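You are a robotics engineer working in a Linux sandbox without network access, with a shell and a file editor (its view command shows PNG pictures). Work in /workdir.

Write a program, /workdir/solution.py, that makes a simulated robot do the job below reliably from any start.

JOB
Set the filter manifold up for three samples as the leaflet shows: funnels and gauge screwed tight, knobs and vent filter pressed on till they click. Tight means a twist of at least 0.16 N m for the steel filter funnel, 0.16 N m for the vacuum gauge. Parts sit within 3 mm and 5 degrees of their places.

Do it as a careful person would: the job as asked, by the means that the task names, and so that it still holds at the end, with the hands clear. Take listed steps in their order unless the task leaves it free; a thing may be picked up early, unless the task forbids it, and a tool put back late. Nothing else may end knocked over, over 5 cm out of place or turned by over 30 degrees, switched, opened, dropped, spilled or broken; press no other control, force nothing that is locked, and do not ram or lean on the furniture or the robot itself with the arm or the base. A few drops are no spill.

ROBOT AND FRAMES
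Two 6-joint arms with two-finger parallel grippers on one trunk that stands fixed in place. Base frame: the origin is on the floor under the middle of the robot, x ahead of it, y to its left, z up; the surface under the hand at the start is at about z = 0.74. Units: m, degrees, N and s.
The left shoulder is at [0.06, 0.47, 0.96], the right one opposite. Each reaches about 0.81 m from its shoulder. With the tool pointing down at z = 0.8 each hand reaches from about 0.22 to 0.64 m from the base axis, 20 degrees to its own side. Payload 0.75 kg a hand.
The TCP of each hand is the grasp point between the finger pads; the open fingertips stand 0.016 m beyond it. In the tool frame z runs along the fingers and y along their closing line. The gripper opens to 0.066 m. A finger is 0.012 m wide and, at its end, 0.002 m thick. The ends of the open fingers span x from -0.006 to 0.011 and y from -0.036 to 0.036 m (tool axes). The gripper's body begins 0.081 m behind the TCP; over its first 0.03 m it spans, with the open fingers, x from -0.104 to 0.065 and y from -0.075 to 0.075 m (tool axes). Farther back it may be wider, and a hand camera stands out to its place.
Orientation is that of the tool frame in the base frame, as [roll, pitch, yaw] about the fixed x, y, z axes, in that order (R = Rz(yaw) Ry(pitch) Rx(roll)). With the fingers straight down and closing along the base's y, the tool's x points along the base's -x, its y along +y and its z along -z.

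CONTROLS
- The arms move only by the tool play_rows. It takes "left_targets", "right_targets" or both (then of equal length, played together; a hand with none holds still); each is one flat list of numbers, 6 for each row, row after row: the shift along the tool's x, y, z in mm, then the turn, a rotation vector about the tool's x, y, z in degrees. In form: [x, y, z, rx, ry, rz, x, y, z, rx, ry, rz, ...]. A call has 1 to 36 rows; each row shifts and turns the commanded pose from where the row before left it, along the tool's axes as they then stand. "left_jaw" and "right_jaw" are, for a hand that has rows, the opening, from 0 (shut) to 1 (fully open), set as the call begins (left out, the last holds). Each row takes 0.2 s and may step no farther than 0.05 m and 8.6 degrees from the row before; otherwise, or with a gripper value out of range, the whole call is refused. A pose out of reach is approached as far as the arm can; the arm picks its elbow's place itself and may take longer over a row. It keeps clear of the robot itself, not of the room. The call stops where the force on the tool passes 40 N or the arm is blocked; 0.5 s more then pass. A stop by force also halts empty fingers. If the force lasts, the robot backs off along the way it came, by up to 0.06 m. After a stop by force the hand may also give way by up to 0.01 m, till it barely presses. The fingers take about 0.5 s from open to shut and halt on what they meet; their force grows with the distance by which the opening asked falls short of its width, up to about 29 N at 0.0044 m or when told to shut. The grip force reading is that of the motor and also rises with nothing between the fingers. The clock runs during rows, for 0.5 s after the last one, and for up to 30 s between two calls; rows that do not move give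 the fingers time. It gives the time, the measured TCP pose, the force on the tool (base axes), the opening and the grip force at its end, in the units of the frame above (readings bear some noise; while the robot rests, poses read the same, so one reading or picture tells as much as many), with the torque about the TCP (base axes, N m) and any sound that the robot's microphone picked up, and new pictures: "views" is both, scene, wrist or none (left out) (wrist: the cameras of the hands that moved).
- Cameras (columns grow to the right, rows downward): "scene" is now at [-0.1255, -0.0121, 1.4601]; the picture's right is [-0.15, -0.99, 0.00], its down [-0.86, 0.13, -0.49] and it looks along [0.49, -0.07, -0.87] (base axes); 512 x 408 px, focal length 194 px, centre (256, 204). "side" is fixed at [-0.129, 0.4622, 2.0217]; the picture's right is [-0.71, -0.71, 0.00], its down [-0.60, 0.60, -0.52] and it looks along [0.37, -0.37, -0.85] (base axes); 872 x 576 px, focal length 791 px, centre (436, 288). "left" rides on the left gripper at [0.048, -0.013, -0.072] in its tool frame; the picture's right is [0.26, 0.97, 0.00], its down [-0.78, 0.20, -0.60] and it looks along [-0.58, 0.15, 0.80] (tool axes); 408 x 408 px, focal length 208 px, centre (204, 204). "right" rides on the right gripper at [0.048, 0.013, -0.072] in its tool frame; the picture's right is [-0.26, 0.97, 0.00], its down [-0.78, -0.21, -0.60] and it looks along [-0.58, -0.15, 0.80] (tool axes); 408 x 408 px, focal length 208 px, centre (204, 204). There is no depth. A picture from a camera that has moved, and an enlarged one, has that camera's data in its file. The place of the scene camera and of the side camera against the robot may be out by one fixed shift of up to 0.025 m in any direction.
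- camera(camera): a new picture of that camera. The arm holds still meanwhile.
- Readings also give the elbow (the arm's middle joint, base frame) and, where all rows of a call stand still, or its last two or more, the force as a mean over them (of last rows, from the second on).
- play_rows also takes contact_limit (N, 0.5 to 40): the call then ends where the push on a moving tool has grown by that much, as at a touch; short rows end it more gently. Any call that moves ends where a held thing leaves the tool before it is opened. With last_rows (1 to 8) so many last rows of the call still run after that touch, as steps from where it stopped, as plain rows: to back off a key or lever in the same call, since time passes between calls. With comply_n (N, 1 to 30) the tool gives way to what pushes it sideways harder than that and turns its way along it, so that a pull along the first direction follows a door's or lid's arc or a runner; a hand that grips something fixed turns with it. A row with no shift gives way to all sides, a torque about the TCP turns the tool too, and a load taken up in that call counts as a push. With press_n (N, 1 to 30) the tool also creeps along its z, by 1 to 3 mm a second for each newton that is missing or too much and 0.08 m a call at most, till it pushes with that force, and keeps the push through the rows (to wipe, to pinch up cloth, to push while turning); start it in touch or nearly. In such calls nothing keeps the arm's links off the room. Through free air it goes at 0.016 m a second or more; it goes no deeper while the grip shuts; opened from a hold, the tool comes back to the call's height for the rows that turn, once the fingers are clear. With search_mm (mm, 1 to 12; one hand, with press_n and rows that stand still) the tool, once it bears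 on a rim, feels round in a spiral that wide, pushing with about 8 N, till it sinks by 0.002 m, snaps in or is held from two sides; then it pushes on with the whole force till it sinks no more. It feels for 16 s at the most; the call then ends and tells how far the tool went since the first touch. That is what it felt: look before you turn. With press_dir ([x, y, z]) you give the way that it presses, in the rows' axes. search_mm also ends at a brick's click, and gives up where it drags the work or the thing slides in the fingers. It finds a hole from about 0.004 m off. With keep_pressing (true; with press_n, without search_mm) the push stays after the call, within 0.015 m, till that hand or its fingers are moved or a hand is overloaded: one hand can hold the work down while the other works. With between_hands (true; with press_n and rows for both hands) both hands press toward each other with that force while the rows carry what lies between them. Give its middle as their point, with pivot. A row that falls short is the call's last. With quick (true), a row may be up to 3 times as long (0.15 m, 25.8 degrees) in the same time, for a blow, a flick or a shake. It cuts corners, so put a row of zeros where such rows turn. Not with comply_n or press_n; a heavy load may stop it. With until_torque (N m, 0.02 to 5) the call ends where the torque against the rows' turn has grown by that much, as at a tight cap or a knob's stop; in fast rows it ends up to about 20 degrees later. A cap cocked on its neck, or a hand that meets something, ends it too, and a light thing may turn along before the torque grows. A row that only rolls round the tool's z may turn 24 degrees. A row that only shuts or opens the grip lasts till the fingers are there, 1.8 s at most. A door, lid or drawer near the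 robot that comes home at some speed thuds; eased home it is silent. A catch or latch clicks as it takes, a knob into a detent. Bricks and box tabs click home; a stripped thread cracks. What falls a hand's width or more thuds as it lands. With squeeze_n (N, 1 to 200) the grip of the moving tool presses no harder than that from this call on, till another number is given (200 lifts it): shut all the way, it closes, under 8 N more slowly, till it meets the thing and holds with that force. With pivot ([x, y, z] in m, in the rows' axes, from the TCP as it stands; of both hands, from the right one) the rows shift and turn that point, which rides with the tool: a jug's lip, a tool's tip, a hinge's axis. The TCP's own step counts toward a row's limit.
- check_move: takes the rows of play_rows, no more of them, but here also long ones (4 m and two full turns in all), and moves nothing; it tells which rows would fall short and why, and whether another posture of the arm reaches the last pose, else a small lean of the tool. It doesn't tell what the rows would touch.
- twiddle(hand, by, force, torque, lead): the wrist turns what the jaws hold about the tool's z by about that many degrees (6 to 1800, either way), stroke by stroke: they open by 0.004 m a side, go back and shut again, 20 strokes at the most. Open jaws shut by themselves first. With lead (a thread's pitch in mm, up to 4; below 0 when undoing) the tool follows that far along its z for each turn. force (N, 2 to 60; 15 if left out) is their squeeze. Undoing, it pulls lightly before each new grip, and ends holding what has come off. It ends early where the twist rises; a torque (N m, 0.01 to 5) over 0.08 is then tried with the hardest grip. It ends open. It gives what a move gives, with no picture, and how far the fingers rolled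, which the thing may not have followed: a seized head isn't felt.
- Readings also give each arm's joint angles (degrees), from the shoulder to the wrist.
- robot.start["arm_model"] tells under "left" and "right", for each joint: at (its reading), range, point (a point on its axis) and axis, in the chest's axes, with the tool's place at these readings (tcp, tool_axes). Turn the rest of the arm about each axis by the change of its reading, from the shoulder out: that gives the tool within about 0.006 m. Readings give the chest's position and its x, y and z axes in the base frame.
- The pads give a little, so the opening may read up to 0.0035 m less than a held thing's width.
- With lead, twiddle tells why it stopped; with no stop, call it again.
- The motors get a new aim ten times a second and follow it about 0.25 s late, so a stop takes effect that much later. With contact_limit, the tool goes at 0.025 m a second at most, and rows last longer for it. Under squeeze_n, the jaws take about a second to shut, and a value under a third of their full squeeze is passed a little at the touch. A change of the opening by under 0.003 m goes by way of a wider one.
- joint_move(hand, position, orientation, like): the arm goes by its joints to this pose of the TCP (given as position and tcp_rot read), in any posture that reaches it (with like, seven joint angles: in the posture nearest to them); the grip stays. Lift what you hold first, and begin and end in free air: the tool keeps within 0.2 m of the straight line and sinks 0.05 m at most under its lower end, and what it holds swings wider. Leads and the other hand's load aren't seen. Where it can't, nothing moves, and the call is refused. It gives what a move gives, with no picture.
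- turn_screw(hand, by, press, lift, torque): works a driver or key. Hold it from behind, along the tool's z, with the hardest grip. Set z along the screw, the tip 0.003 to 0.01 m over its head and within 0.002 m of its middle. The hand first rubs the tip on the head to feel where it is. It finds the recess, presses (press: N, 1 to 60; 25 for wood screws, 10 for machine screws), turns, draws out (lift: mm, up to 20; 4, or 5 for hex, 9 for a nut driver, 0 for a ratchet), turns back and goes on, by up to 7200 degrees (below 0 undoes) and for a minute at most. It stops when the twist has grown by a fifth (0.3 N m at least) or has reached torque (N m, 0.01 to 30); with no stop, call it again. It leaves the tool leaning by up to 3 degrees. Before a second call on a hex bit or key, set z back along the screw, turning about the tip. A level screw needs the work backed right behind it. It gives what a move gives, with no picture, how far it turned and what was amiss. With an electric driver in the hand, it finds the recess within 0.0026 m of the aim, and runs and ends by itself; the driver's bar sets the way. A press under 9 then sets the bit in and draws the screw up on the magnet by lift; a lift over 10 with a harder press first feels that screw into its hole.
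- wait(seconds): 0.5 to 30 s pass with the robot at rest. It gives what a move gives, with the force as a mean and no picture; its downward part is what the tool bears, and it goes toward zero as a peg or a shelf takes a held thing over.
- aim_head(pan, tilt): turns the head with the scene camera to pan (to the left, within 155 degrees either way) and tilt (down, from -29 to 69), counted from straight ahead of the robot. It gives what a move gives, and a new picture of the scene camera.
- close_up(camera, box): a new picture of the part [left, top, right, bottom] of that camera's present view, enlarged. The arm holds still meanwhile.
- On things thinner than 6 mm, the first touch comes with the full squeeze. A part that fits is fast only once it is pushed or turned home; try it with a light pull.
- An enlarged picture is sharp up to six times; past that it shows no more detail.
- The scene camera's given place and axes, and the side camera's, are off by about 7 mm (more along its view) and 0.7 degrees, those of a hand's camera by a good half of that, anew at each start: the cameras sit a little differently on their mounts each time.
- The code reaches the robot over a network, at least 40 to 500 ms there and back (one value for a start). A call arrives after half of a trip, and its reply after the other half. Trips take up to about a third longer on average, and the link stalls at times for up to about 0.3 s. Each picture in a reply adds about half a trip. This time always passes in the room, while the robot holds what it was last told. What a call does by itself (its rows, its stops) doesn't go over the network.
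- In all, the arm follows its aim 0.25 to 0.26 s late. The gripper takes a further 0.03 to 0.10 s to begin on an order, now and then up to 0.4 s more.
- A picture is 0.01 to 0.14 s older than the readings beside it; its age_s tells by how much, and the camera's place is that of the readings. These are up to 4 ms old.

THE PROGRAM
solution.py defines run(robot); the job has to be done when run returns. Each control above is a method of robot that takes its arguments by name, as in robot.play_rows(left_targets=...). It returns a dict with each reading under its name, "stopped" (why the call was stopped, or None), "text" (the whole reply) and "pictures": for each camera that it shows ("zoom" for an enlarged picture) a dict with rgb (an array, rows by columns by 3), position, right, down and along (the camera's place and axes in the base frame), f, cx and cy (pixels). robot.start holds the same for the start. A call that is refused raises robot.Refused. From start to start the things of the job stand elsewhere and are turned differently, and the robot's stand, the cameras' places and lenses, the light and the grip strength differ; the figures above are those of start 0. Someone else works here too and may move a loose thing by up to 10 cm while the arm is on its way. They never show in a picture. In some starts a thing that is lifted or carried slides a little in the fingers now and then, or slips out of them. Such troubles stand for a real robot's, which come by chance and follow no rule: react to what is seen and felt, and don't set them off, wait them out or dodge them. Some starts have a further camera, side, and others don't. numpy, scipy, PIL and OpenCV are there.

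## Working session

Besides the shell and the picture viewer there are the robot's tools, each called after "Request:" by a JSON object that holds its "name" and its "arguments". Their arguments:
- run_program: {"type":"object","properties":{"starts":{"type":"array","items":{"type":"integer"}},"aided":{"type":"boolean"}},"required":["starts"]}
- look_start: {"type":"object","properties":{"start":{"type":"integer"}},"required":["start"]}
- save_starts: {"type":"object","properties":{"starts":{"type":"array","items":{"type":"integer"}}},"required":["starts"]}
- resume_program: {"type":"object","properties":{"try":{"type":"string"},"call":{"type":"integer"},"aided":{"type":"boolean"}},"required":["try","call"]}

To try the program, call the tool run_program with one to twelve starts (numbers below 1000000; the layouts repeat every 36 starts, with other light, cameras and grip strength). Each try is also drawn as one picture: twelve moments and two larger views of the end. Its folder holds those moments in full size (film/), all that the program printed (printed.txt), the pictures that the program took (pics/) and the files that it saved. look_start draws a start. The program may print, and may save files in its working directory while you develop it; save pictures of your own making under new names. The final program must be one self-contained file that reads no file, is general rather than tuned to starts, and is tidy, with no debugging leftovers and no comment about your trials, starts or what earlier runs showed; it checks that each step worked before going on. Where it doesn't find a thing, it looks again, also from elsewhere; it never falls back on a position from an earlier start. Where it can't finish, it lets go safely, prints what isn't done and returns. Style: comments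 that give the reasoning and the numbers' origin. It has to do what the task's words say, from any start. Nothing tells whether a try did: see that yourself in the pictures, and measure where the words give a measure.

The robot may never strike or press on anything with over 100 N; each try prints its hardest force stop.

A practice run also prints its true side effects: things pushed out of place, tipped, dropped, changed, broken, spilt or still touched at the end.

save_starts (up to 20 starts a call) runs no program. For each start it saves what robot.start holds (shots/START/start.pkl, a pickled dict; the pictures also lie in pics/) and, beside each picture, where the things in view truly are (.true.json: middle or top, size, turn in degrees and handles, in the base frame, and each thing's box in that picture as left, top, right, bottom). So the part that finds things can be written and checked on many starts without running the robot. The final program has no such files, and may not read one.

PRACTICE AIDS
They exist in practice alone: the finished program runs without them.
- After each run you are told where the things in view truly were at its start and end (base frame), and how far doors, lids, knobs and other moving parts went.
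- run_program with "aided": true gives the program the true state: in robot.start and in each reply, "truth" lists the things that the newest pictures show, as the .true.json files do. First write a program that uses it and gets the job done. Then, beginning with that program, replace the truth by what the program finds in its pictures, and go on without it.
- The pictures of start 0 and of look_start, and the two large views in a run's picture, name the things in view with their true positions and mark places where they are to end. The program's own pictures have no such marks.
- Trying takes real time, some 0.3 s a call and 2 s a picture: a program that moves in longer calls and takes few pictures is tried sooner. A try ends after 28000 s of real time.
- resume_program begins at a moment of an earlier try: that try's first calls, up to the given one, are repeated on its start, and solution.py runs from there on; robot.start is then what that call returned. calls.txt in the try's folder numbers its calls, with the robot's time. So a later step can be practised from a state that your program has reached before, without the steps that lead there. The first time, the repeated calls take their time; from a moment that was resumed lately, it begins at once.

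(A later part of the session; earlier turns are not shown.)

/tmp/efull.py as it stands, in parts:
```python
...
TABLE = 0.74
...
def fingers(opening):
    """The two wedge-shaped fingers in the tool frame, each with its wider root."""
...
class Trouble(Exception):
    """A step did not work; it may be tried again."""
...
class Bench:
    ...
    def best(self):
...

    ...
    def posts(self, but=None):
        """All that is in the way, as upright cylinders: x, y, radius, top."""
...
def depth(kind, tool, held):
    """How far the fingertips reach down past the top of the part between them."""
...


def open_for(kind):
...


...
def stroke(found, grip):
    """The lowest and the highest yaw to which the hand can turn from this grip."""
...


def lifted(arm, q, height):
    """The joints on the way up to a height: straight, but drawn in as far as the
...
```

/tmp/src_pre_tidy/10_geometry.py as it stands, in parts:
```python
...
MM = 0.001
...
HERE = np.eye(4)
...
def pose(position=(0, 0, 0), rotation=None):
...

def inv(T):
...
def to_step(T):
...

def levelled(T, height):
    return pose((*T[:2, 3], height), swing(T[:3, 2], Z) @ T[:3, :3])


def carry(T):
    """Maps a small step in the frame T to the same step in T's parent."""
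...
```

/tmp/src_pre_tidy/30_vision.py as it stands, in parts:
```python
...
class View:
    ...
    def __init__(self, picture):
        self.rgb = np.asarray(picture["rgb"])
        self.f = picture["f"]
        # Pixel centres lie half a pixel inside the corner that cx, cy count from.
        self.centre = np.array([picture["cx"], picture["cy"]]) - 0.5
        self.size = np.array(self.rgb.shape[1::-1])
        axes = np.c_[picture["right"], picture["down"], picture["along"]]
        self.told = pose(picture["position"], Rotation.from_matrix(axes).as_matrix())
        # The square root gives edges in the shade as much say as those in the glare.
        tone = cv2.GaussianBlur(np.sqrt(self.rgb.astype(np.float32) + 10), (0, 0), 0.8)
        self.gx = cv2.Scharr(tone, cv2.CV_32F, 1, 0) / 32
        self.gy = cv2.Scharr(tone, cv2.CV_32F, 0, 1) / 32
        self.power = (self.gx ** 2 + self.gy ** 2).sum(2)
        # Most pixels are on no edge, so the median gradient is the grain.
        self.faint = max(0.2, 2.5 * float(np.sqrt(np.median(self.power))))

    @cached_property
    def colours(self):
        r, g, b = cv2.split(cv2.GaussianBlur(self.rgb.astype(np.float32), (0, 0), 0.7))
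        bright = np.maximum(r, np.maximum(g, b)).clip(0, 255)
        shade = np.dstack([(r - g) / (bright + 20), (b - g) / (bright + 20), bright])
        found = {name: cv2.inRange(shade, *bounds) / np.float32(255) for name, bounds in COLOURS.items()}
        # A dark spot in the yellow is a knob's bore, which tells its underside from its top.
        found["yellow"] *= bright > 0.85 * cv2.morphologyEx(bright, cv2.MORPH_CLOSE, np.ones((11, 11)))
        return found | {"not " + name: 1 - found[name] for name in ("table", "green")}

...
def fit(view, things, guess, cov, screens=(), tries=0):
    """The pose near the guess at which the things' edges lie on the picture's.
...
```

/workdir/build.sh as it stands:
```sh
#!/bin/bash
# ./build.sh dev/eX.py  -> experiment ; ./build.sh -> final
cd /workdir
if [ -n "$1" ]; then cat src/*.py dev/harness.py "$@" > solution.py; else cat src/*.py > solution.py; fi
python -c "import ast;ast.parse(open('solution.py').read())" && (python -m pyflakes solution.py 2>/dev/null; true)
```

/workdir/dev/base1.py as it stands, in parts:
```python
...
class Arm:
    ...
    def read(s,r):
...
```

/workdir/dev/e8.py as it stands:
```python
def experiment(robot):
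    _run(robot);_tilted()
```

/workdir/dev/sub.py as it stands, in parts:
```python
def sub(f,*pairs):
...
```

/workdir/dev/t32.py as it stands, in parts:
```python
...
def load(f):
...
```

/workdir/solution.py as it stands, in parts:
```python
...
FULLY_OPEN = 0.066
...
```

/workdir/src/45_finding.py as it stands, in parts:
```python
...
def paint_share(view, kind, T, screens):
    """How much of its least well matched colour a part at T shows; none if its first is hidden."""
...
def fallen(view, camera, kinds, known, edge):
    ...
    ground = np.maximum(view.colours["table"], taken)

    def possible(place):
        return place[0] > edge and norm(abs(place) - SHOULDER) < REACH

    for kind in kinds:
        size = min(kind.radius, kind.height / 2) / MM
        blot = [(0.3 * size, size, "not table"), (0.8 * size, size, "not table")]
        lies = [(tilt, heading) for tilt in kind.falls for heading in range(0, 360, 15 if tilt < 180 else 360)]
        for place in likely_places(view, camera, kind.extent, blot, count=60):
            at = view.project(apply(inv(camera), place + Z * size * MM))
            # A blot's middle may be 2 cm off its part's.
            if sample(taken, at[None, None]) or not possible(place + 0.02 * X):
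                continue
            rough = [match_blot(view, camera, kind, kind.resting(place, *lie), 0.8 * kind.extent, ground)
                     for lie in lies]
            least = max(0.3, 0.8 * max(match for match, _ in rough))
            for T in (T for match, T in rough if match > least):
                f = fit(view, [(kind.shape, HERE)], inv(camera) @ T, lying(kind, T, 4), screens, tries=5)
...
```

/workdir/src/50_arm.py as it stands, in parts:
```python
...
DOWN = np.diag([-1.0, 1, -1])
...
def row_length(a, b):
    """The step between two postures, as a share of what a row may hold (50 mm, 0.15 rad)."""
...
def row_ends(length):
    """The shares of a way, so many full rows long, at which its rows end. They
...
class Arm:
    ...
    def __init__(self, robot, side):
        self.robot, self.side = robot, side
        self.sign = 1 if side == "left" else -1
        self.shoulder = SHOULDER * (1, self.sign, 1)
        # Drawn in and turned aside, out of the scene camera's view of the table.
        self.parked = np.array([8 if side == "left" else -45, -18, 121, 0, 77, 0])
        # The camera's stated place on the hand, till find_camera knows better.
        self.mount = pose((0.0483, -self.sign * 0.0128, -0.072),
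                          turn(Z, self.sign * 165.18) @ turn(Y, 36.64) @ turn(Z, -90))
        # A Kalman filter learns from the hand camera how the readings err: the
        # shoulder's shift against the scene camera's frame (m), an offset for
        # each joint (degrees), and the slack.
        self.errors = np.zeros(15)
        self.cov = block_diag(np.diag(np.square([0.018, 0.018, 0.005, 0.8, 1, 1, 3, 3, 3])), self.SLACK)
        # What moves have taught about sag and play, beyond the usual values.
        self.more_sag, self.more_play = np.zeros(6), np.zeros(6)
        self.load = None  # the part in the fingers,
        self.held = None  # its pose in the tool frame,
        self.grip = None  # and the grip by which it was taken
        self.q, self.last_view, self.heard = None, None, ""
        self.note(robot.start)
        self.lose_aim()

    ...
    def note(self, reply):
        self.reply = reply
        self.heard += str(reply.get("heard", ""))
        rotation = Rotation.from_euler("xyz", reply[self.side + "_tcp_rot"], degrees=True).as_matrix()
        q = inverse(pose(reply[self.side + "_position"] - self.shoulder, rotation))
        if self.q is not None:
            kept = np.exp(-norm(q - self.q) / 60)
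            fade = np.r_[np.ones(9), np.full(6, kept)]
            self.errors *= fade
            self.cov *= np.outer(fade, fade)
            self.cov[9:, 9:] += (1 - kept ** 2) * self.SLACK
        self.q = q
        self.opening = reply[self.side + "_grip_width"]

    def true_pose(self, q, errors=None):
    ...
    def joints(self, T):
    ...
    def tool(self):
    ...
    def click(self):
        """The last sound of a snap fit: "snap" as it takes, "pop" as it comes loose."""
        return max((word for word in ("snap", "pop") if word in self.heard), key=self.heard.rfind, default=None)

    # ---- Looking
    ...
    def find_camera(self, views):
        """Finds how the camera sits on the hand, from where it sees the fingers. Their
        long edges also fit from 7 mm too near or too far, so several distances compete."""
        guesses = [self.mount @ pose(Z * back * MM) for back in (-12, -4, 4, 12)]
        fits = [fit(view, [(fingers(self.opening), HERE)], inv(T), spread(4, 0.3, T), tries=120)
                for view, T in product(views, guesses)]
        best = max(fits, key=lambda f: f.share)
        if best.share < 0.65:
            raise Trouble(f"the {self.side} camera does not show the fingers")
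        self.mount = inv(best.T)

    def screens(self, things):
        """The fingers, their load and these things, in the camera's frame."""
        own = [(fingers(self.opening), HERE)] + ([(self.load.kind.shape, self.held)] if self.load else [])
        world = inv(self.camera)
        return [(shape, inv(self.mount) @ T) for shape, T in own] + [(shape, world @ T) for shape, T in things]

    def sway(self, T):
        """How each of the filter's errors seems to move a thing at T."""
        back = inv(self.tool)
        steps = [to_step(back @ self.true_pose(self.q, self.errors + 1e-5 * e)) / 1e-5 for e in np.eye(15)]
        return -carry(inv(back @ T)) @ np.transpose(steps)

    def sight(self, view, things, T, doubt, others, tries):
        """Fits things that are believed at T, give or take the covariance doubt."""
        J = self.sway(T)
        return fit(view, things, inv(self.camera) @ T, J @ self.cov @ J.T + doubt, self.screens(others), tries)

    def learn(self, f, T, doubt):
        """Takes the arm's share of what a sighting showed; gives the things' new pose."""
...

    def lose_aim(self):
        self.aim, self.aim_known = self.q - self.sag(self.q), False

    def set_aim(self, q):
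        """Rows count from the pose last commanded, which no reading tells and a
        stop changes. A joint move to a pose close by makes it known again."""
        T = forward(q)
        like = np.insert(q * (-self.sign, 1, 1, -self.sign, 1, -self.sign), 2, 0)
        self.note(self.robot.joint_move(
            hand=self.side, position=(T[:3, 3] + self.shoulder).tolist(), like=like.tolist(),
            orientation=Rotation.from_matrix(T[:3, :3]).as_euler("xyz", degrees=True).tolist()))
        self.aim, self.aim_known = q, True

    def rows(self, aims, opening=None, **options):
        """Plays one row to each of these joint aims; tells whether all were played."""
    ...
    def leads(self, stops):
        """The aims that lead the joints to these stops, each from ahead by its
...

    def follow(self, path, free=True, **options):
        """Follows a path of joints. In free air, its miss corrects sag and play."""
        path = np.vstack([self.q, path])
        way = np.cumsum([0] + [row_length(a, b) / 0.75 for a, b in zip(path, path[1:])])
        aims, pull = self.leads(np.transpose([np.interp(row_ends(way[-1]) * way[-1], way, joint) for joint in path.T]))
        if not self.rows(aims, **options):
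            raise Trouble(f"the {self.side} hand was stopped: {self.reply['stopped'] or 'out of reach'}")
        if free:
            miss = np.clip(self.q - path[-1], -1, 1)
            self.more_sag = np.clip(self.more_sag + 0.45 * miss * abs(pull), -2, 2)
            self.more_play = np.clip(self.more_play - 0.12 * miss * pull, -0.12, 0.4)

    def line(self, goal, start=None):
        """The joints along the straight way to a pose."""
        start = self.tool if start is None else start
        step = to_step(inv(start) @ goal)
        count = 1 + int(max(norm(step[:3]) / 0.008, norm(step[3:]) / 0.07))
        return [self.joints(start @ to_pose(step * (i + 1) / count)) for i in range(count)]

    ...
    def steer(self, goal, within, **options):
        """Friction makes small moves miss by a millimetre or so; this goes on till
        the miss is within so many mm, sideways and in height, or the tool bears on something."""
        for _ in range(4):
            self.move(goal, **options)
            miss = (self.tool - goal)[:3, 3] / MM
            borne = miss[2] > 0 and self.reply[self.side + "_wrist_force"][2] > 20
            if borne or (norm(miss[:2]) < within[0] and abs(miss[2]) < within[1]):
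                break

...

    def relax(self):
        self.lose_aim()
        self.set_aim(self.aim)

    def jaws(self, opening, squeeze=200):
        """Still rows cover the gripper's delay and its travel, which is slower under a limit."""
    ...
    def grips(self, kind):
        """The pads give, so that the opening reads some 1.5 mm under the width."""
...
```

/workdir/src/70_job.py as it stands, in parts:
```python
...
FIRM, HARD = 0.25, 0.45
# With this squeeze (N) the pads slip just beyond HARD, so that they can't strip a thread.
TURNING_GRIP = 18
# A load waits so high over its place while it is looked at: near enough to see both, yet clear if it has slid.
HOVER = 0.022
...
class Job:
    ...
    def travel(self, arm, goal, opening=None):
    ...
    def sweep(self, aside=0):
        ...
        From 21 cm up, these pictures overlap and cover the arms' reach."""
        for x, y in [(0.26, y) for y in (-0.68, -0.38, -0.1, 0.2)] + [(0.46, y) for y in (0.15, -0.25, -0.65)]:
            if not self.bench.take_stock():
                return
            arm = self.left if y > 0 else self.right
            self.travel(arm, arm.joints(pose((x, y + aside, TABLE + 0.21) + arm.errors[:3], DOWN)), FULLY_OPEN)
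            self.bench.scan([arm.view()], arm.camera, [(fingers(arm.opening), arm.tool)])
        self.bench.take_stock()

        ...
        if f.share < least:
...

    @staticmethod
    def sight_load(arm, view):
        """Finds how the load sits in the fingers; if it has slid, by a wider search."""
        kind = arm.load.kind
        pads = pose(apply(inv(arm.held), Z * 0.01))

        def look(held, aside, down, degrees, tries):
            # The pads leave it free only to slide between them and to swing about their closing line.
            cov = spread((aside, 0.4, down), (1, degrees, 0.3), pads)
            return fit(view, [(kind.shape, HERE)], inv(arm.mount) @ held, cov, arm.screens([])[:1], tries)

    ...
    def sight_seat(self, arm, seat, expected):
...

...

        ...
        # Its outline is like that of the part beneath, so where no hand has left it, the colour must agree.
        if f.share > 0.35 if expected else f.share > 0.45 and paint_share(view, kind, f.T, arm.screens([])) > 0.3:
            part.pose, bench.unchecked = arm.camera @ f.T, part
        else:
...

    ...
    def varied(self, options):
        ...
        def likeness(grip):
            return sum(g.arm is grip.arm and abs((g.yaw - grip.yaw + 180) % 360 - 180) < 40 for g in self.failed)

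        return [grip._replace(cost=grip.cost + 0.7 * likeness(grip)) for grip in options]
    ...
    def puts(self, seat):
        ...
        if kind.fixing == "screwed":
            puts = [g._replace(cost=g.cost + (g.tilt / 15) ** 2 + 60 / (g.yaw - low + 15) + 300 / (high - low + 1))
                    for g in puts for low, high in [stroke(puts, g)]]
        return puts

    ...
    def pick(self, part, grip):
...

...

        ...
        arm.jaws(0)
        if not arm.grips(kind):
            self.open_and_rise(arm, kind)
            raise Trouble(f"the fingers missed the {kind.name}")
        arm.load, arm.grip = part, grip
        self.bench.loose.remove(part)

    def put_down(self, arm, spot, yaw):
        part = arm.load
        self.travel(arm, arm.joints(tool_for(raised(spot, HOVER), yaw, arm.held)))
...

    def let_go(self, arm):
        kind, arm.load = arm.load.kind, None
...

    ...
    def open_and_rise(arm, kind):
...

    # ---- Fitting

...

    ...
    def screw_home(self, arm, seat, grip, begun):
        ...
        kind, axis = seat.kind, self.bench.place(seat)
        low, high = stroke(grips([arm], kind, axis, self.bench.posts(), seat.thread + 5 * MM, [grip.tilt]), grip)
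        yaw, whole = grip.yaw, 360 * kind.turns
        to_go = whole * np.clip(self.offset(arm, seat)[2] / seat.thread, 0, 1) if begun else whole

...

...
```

```bash
cd /workdir && cat > /tmp/ed.py <<'EOF'
exec(open('/workdir/dev/sub.py').read())
sub('src/70_job.py',
("# With this squeeze (N) the pads slip just beyond HARD, so that they can't strip a thread.","# With this squeeze (N) the pads slip at about HARD, so that they can't strip a thread."),
("# A load waits so high over its place while it is looked at: near enough to see both, yet clear if it has slid.","# A load is looked at so high over its place: near enough to see both, yet clear if it has slid."),
("""        if not arm.grips(kind):
            self.open_and_rise(arm, kind)
            raise Trouble(f"the fingers missed the {kind.name}")
        arm.load, arm.grip = part, grip
""","""        arm.load, arm.grip = part, grip
        if not arm.grips(kind):
            self.let_go(arm)
            raise Trouble(f"the fingers missed the {kind.name}")
"""),
(("    def let_go(","    # ---- Fitting"),'''    @staticmethod
    def let_go(arm):
        """Opens the fingers and lifts them 15 mm clear of the part."""
        kind = arm.load.kind
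        arm.jaws(open_for(kind))
        arm.load = None
        arm.follow(lifted(arm, arm.q, arm.tool[2, 3] + depth(kind, arm.tool, arm.held) + 0.015), free=False)

'''),
("""        for x, y in [(0.26, y) for y in (-0.68, -0.38, -0.1, 0.2)] + [(0.46, y) for y in (0.15, -0.25, -0.65)]:
""","""        near, far = product([0.26], (-0.68, -0.38, -0.1, 0.2)), product([0.46], (0.15, -0.25, -0.65))
        for x, y in (*near, *far):
"""),
("""            self.travel(arm, arm.joints(pose((x, y + aside, TABLE + 0.21) + arm.errors[:3], DOWN)), FULLY_OPEN)
""","""            lookout = pose((x, y + aside, TABLE + 0.21) + arm.errors[:3], DOWN)
            self.travel(arm, arm.joints(lookout), FULLY_OPEN)
"""),
("""        if f.share > 0.35 if expected else f.share > 0.45 and paint_share(view, kind, f.T, arm.screens([])) > 0.3:
""","""        proven = f.share > 0.45 and paint_share(view, kind, f.T, arm.screens([])) > 0.3
        if proven or (expected and f.share > 0.35):
"""),
("""            return sum(g.arm is grip.arm and abs((g.yaw - grip.yaw + 180) % 360 - 180) < 40 for g in self.failed)
""","""            return sum((g.yaw - grip.yaw + 40) % 360 < 80 for g in self.failed if g.arm is grip.arm)
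"""),
("""            puts = [g._replace(cost=g.cost + (g.tilt / 15) ** 2 + 60 / (g.yaw - low + 15) + 300 / (high - low + 1))
                    for g in puts for low, high in [stroke(puts, g)]]
""","""            for i, g in enumerate(puts):
                low, high = stroke(puts, g)
                short = 60 / (g.yaw - low + 15) + 300 / (high - low + 1)
                puts[i] = g._replace(cost=g.cost + (g.tilt / 15) ** 2 + short)
"""),
("""        low, high = stroke(grips([arm], kind, axis, self.bench.posts(), seat.thread + 5 * MM, [grip.tilt]), grip)
""","""        free = grips([arm], kind, axis, self.bench.posts(), seat.thread + 5 * MM, [grip.tilt])
        low, high = stroke(free, grip)
"""))
sub('src/45_finding.py',
("        lies = [(tilt, heading) for tilt in kind.falls for heading in range(0, 360, 15 if tilt < 180 else 360)]\n",
"        lies = [(tilt, heading) for tilt in kind.falls\n                for heading in (range(0, 360, 15) if tilt < 180 else [0])]\n"))
sub('src/50_arm.py',
("""        self.mount = inv(best.T)
""","""        self.mount = inv(best.T)
"""),
("""        own = [(fingers(self.opening), HERE)] + ([(self.load.kind.shape, self.held)] if self.load else [])
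        world = inv(self.camera)
        return [(shape, inv(self.mount) @ T) for shape, T in own] + [(shape, world @ T) for shape, T in things]
""","""        own = [(fingers(self.opening), HERE)] + ([(self.load.kind.shape, self.held)] if self.load else [])
        hand, world = inv(self.mount), inv(self.camera)
        return [(shape, hand @ T) for shape, T in own] + [(shape, world @ T) for shape, T in things]
"""),
("""        return max((word for word in ("snap", "pop") if word in self.heard), key=self.heard.rfind, default=None)
""","""        sounds = [word for word in ("snap", "pop") if word in self.heard]
        return max(sounds, key=self.heard.rfind, default=None)
"""),
("""        steps = [to_step(back @ self.true_pose(self.q, self.errors + 1e-5 * e)) / 1e-5 for e in np.eye(15)]
        return -carry(inv(back @ T)) @ np.transpose(steps)
""","""        steps = [to_step(back @ self.true_pose(self.q, self.errors + 1e-5 * e)) for e in np.eye(15)]
        return -carry(inv(back @ T)) @ np.transpose(steps) / 1e-5
"""),
("""        J = self.sway(T)
        return fit(view, things, inv(self.camera) @ T, J @ self.cov @ J.T + doubt, self.screens(others), tries)
""","""        J = self.sway(T)
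        cov = J @ self.cov @ J.T + doubt
        return fit(view, things, inv(self.camera) @ T, cov, self.screens(others), tries)
"""),
(('    def follow(','    def line('),'''    def follow(self, path, free=True, **options):
        """Follows a path of joints at three quarters of full speed."""
        path = np.vstack([self.q, path])
        way = np.cumsum([0] + [row_length(a, b) / 0.75 for a, b in zip(path, path[1:])])
        ends = row_ends(way[-1]) * way[-1]
        aims, pull = self.leads(np.transpose([np.interp(ends, way, joint) for joint in path.T]))
        if not self.rows(aims, **options):
            raise Trouble(f"the {self.side} hand was stopped: {self.reply['stopped'] or 'out of reach'}")
        if free:
            # In free air the miss corrects sag and play, but only in part, since friction scatters.
            miss = np.clip(self.q - path[-1], -1, 1)
            self.more_sag = np.clip(self.more_sag + 0.45 * miss * abs(pull), -2, 2)
            self.more_play = np.clip(self.more_play - 0.12 * miss * pull, -0.12, 0.4)

'''),
("""        # each joint (degrees), and the slack.
""","""        # each joint (degrees), and the slack. The doubts begin as wide as the stated errors.
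"""),
("""        like = np.insert(""","""        # The readings count seven joints, of which the third is idle, and mirror the left arm's.
        like = np.insert("""),
("""            borne = miss[2] > 0""","""            # Friction alone reads up to 15 N.
            borne = miss[2] > 0"""),
("""    def lose_aim(self):
""","""    def lose_aim(self):
        \"\"\"Assumes the aim under which the joints would rest where they are.\"\"\"
"""),
("""    def relax(self):
""","""    def relax(self):
        \"\"\"Takes all push and twist off the tool.\"\"\"
"""),
("""        if self.q is not None:
            kept""","""        if self.q is not None:
            # What was learnt of the slack fades over some 60 degrees of joint travel.
            kept"""))
sub('src/30_vision.py',('''        self.faint = max(''','''        self.faint = max('''),
('''    def colours(self):
''','''    def colours(self):
        """For each colour, a picture that is 1 where it shows and 0 elsewhere."""
'''))
sub('src/10_geometry.py',('''def levelled(T, height):
''','''def levelled(T, height):
    """The pose set upright at a height."""
'''))
EOF
python /tmp/ed.py; ./build.sh; awk 'length>110{print FILENAME":"FNR": "length}' src/*.py; wc solution.py; python - <<'EOF'
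import ast,builtins,re
src=open('/workdir/solution.py').read();t=ast.parse(src)
names=[n.id for n in ast.walk(t) if isinstance(n,ast.Name) and isinstance(n.ctx,ast.Load)]+[n.attr for n in ast.walk(t) if isinstance(n,ast.Attribute) and isinstance(n.ctx,ast.Load)]
defs=[n.name for n in ast.walk(t) if isinstance(n,(ast.FunctionDef,ast.ClassDef))]+[n.id for n in ast.walk(t) if isinstance(n,ast.Name) and isinstance(n.ctx,ast.Store)]+[n.attr for n in ast.walk(t) if isinstance(n,ast.Attribute) and isinstance(n.ctx,ast.Store)]+[a.asname or a.name for n in ast.walk(t) if isinstance(n,(ast.Import,ast.ImportFrom)) for a in n.names]+[n.arg for n in ast.walk(t) if isinstance(n,ast.arg)]+[n.name for n in ast.walk(t) if isinstance(n,ast.ExceptHandler)]
print('unused',sorted(set(defs)-set(names)))
print('undefined',sorted({n.id for n in ast.walk(t) if isinstance(n,ast.Name)}-set(defs)-set(dir(builtins))))
print('blank runs',[src[:m.start()].count('\n') for m in re.finditer(r'\n{4,}',src)],[src[:m.start()].count('\n') for m in re.finditer(r'[^\n]\n\n# -----',src)])
EOF
./build.sh dev/e8.py; rm -rf /tmp/src_022; cp -r src /tmp/src_022; cp solution.py /tmp/efull.py; mkdir -p /tmp/rp; cd /tmp/rp; PYTHONPATH=/workdir/dev timeout 500 python /workdir/dev/replay.py /tmp/efull.py /workdir/runs/021_start87 | grep -v "fit \|PLAN\|LOWERED" | cut -c1-150 | tail -20
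```

```text
 1886 12040 90817 solution.py
unused ['_', '__init__', 'run']
undefined []
blank runs [414] [704]Traceback (most recent call last):
  File "/workdir/dev/replay.py", line 1, in <module>
    from lib import *
  File "/workdir/dev/lib.py", line 4, in <module>
    for _f in sorted(glob.glob(os.environ.get('SRC','/workdir/src')+'/[0-8]*.py')): exec(compile(open(_f).read(),_f,'exec'))
                                                                                    ~~~~^^^^^^^^^^^^^^^^^^^^^^^^^^^^^^^^^^^^
  File "/workdir/src/00_head.py", line 24, in <module>
    import cv2
ModuleNotFoundError: No module named 'cv2'
```

```bash
cd /workdir && python - <<'EOF'
import glob
fs=sorted(glob.glob('src/*.py'))
for f in fs:
    s=open(f).read().strip('\n')
    open(f,'w').write(s+('\n' if f==fs[-1] else '\n\n\n'))
EOF
./build.sh dev/e8.py; rm -rf /tmp/src_022; cp -r src /tmp/src_022; cp solution.py /tmp/efull.py; cd /tmp/rp; timeout 500 python /workdir/dev/replay.py /tmp/efull.py /workdir/runs/021_start87 | grep -v "fit \|PLAN\|LOWERED" | cut -c1-150 | tail -20 & cd /workdir/dev; cat t29.py | head -30; wait
```

```text
from lib import *
S=pickle.load(open('surv.pkl','rb'))
class R: pass
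R.start=pickle.load(open(f'../shots/0/start.pkl','rb'))
rng=np.random.default_rng(int(sys.argv[1]))
kind=eval(sys.argv[2]);tilt=int(sys.argv[3])
for s,d in list(S.items())[:int(sys.argv[4])]:
    job=Job(R);b=job.bench;b.manifold=d['M'];b.camera=d['cam'];b.loose=[Part(KINDS[k],T) for k,T,_ in d['parts']]
    b.walls=b.find_walls([View(pic(f)) for f in sorted(glob.glob(d['dir']+'/pics/*zoom.png'))[3:6]])
    for a in job.arms: a.errors[:2]=d['off']
    n=max(i for i,x in enumerate(SEATS) if x.kind is kind)
    for seat in SEATS[:n]:
        b.filled.append(seat);[b.loose.remove(p) for p in [p for p in b.loose if p.kind is seat.kind][:1]]
    part=next(p for p in b.loose if p.kind is kind);seat=SEATS[n]
    while 1:
        xy=np.r_[rng.uniform(.23,.6),rng.uniform(-.7,.25),TABLE];P=b.posts(but=part)
        if (norm(P[:,:2]-xy[:2],axis=1)-P[:,2]).min()>np.hypot(kind.radius,kind.height/2): break
    h=rng.uniform(-180,180);part.pose=kind.resting(xy,tilt,h)
    t=time.time();w=''
    try:
        for _ in range(5):
            c,take,put,spot,part=job.plan(seat.kind,job.puts(seat))
            w+=' %s%d(%d)'%(take.arm.side[0].upper(),take.tilt,c)
            if spot is None: break
            part.pose=spot;w+='>%.2f,%.2f/%d/%d'%(*spot[:2,3],lean(spot),np.degrees(np.arctan2(spot[1,2],spot[0,2])))
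    except Trouble as e: w+=' FAIL takes %d'%len(job.takes(part))
    print(s,b.manifold[:2,3].round(2),xy[:2].round(2),int(h),'%ds'%(time.time()-t),w,flush=True)
CRASH
Traceback (most recent call last):
  File "<string>", line 1979, in _assemble
  File "<string>", line 1420, in assemble
  File "<string>", line 1965, in new
  File "<string>", line 1448, in install
  File "<string>", line 1713, in fetch
  File "<string>", line 1940, in new
  File "<string>", line 1955, in <lambda>
TypeError: must be real number, not function
Giving up: must be real number, not function.
diverged 15
```

```bash
cd /workdir/dev; sed -i 's/s.n=0$/s.n=0;s.t=0;s.truth=None/' replay.py; sed -i "s/^    for a in job.arms: a.errors/    b.edge=max(d['M'][0,3]-.228,.222+d['off'][0])\n    for a in job.arms: a.errors/; s/len(job.takes(part))/len(job.grips_at(part,part.pose))/" t29.py; (cd /tmp/rp; timeout 550 python /workdir/dev/replay.py /tmp/efull.py /workdir/runs/021_start87 | grep -v "fit \|PLAN\|LOWERED" | cut -c1-150 | tail -20) & timeout 550 python t29.py 1 FUNNEL 90 10 > /tmp/o0 2>&1; wait; cat /tmp/o0
```

```text
diverged 28
1 [ 0.44 -0.19] [0.42 0.2 ] -128 5s  L48(12)>0.54,0.25/0/0 L0(7)>0.29,0.02/0/0 R0(4)
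4 [ 0.37 -0.27] [0.39 0.09] -32 10s  L90(15)>0.42,0.11/90/-149 R48(12)>0.39,0.14/0/0 L0(7)>0.29,0.01/0/0 R0(4)
5 [ 0.5  -0.28] [ 0.43 -0.67] 91 5s  R60(13)>0.57,-0.62/0/0 R0(4)
6 [ 0.38 -0.24] [0.59 0.21] 80 6s  L48(12)>0.53,0.20/0/0 L0(7)>0.32,0.04/0/0 R0(4)
8 [ 0.45 -0.27] [0.29 0.22] 5 7s  L48(12)>0.51,0.17/0/0 L0(7)>0.31,0.01/0/0 R0(4)
9 [ 0.44 -0.24] [ 0.27 -0.11] 99 10s  R90(17)>0.34,-0.60/90/-30 R48(12)>0.56,-0.68/0/0 R0(4)
10 [ 0.42 -0.26] [0.46 0.17] -165 8s  L48(12)>0.42,0.12/0/0 L0(7)>0.29,0.02/0/0 R0(4)
11 [ 0.51 -0.25] [ 0.25 -0.09] 126 13s  R135(26)>0.56,-0.68/90/59 R60(12)>0.55,-0.70/0/0 R0(4)
12 [ 0.48 -0.14] [ 0.45 -0.45] 122 7s  R60(15)>0.30,0.00/0/0 R0(4)
13 [ 0.4  -0.23] [ 0.51 -0.56] 115 11s  R-90(16)>0.52,-0.70/90/119 R60(13)>0.56,-0.63/0/0 R0(4)
```

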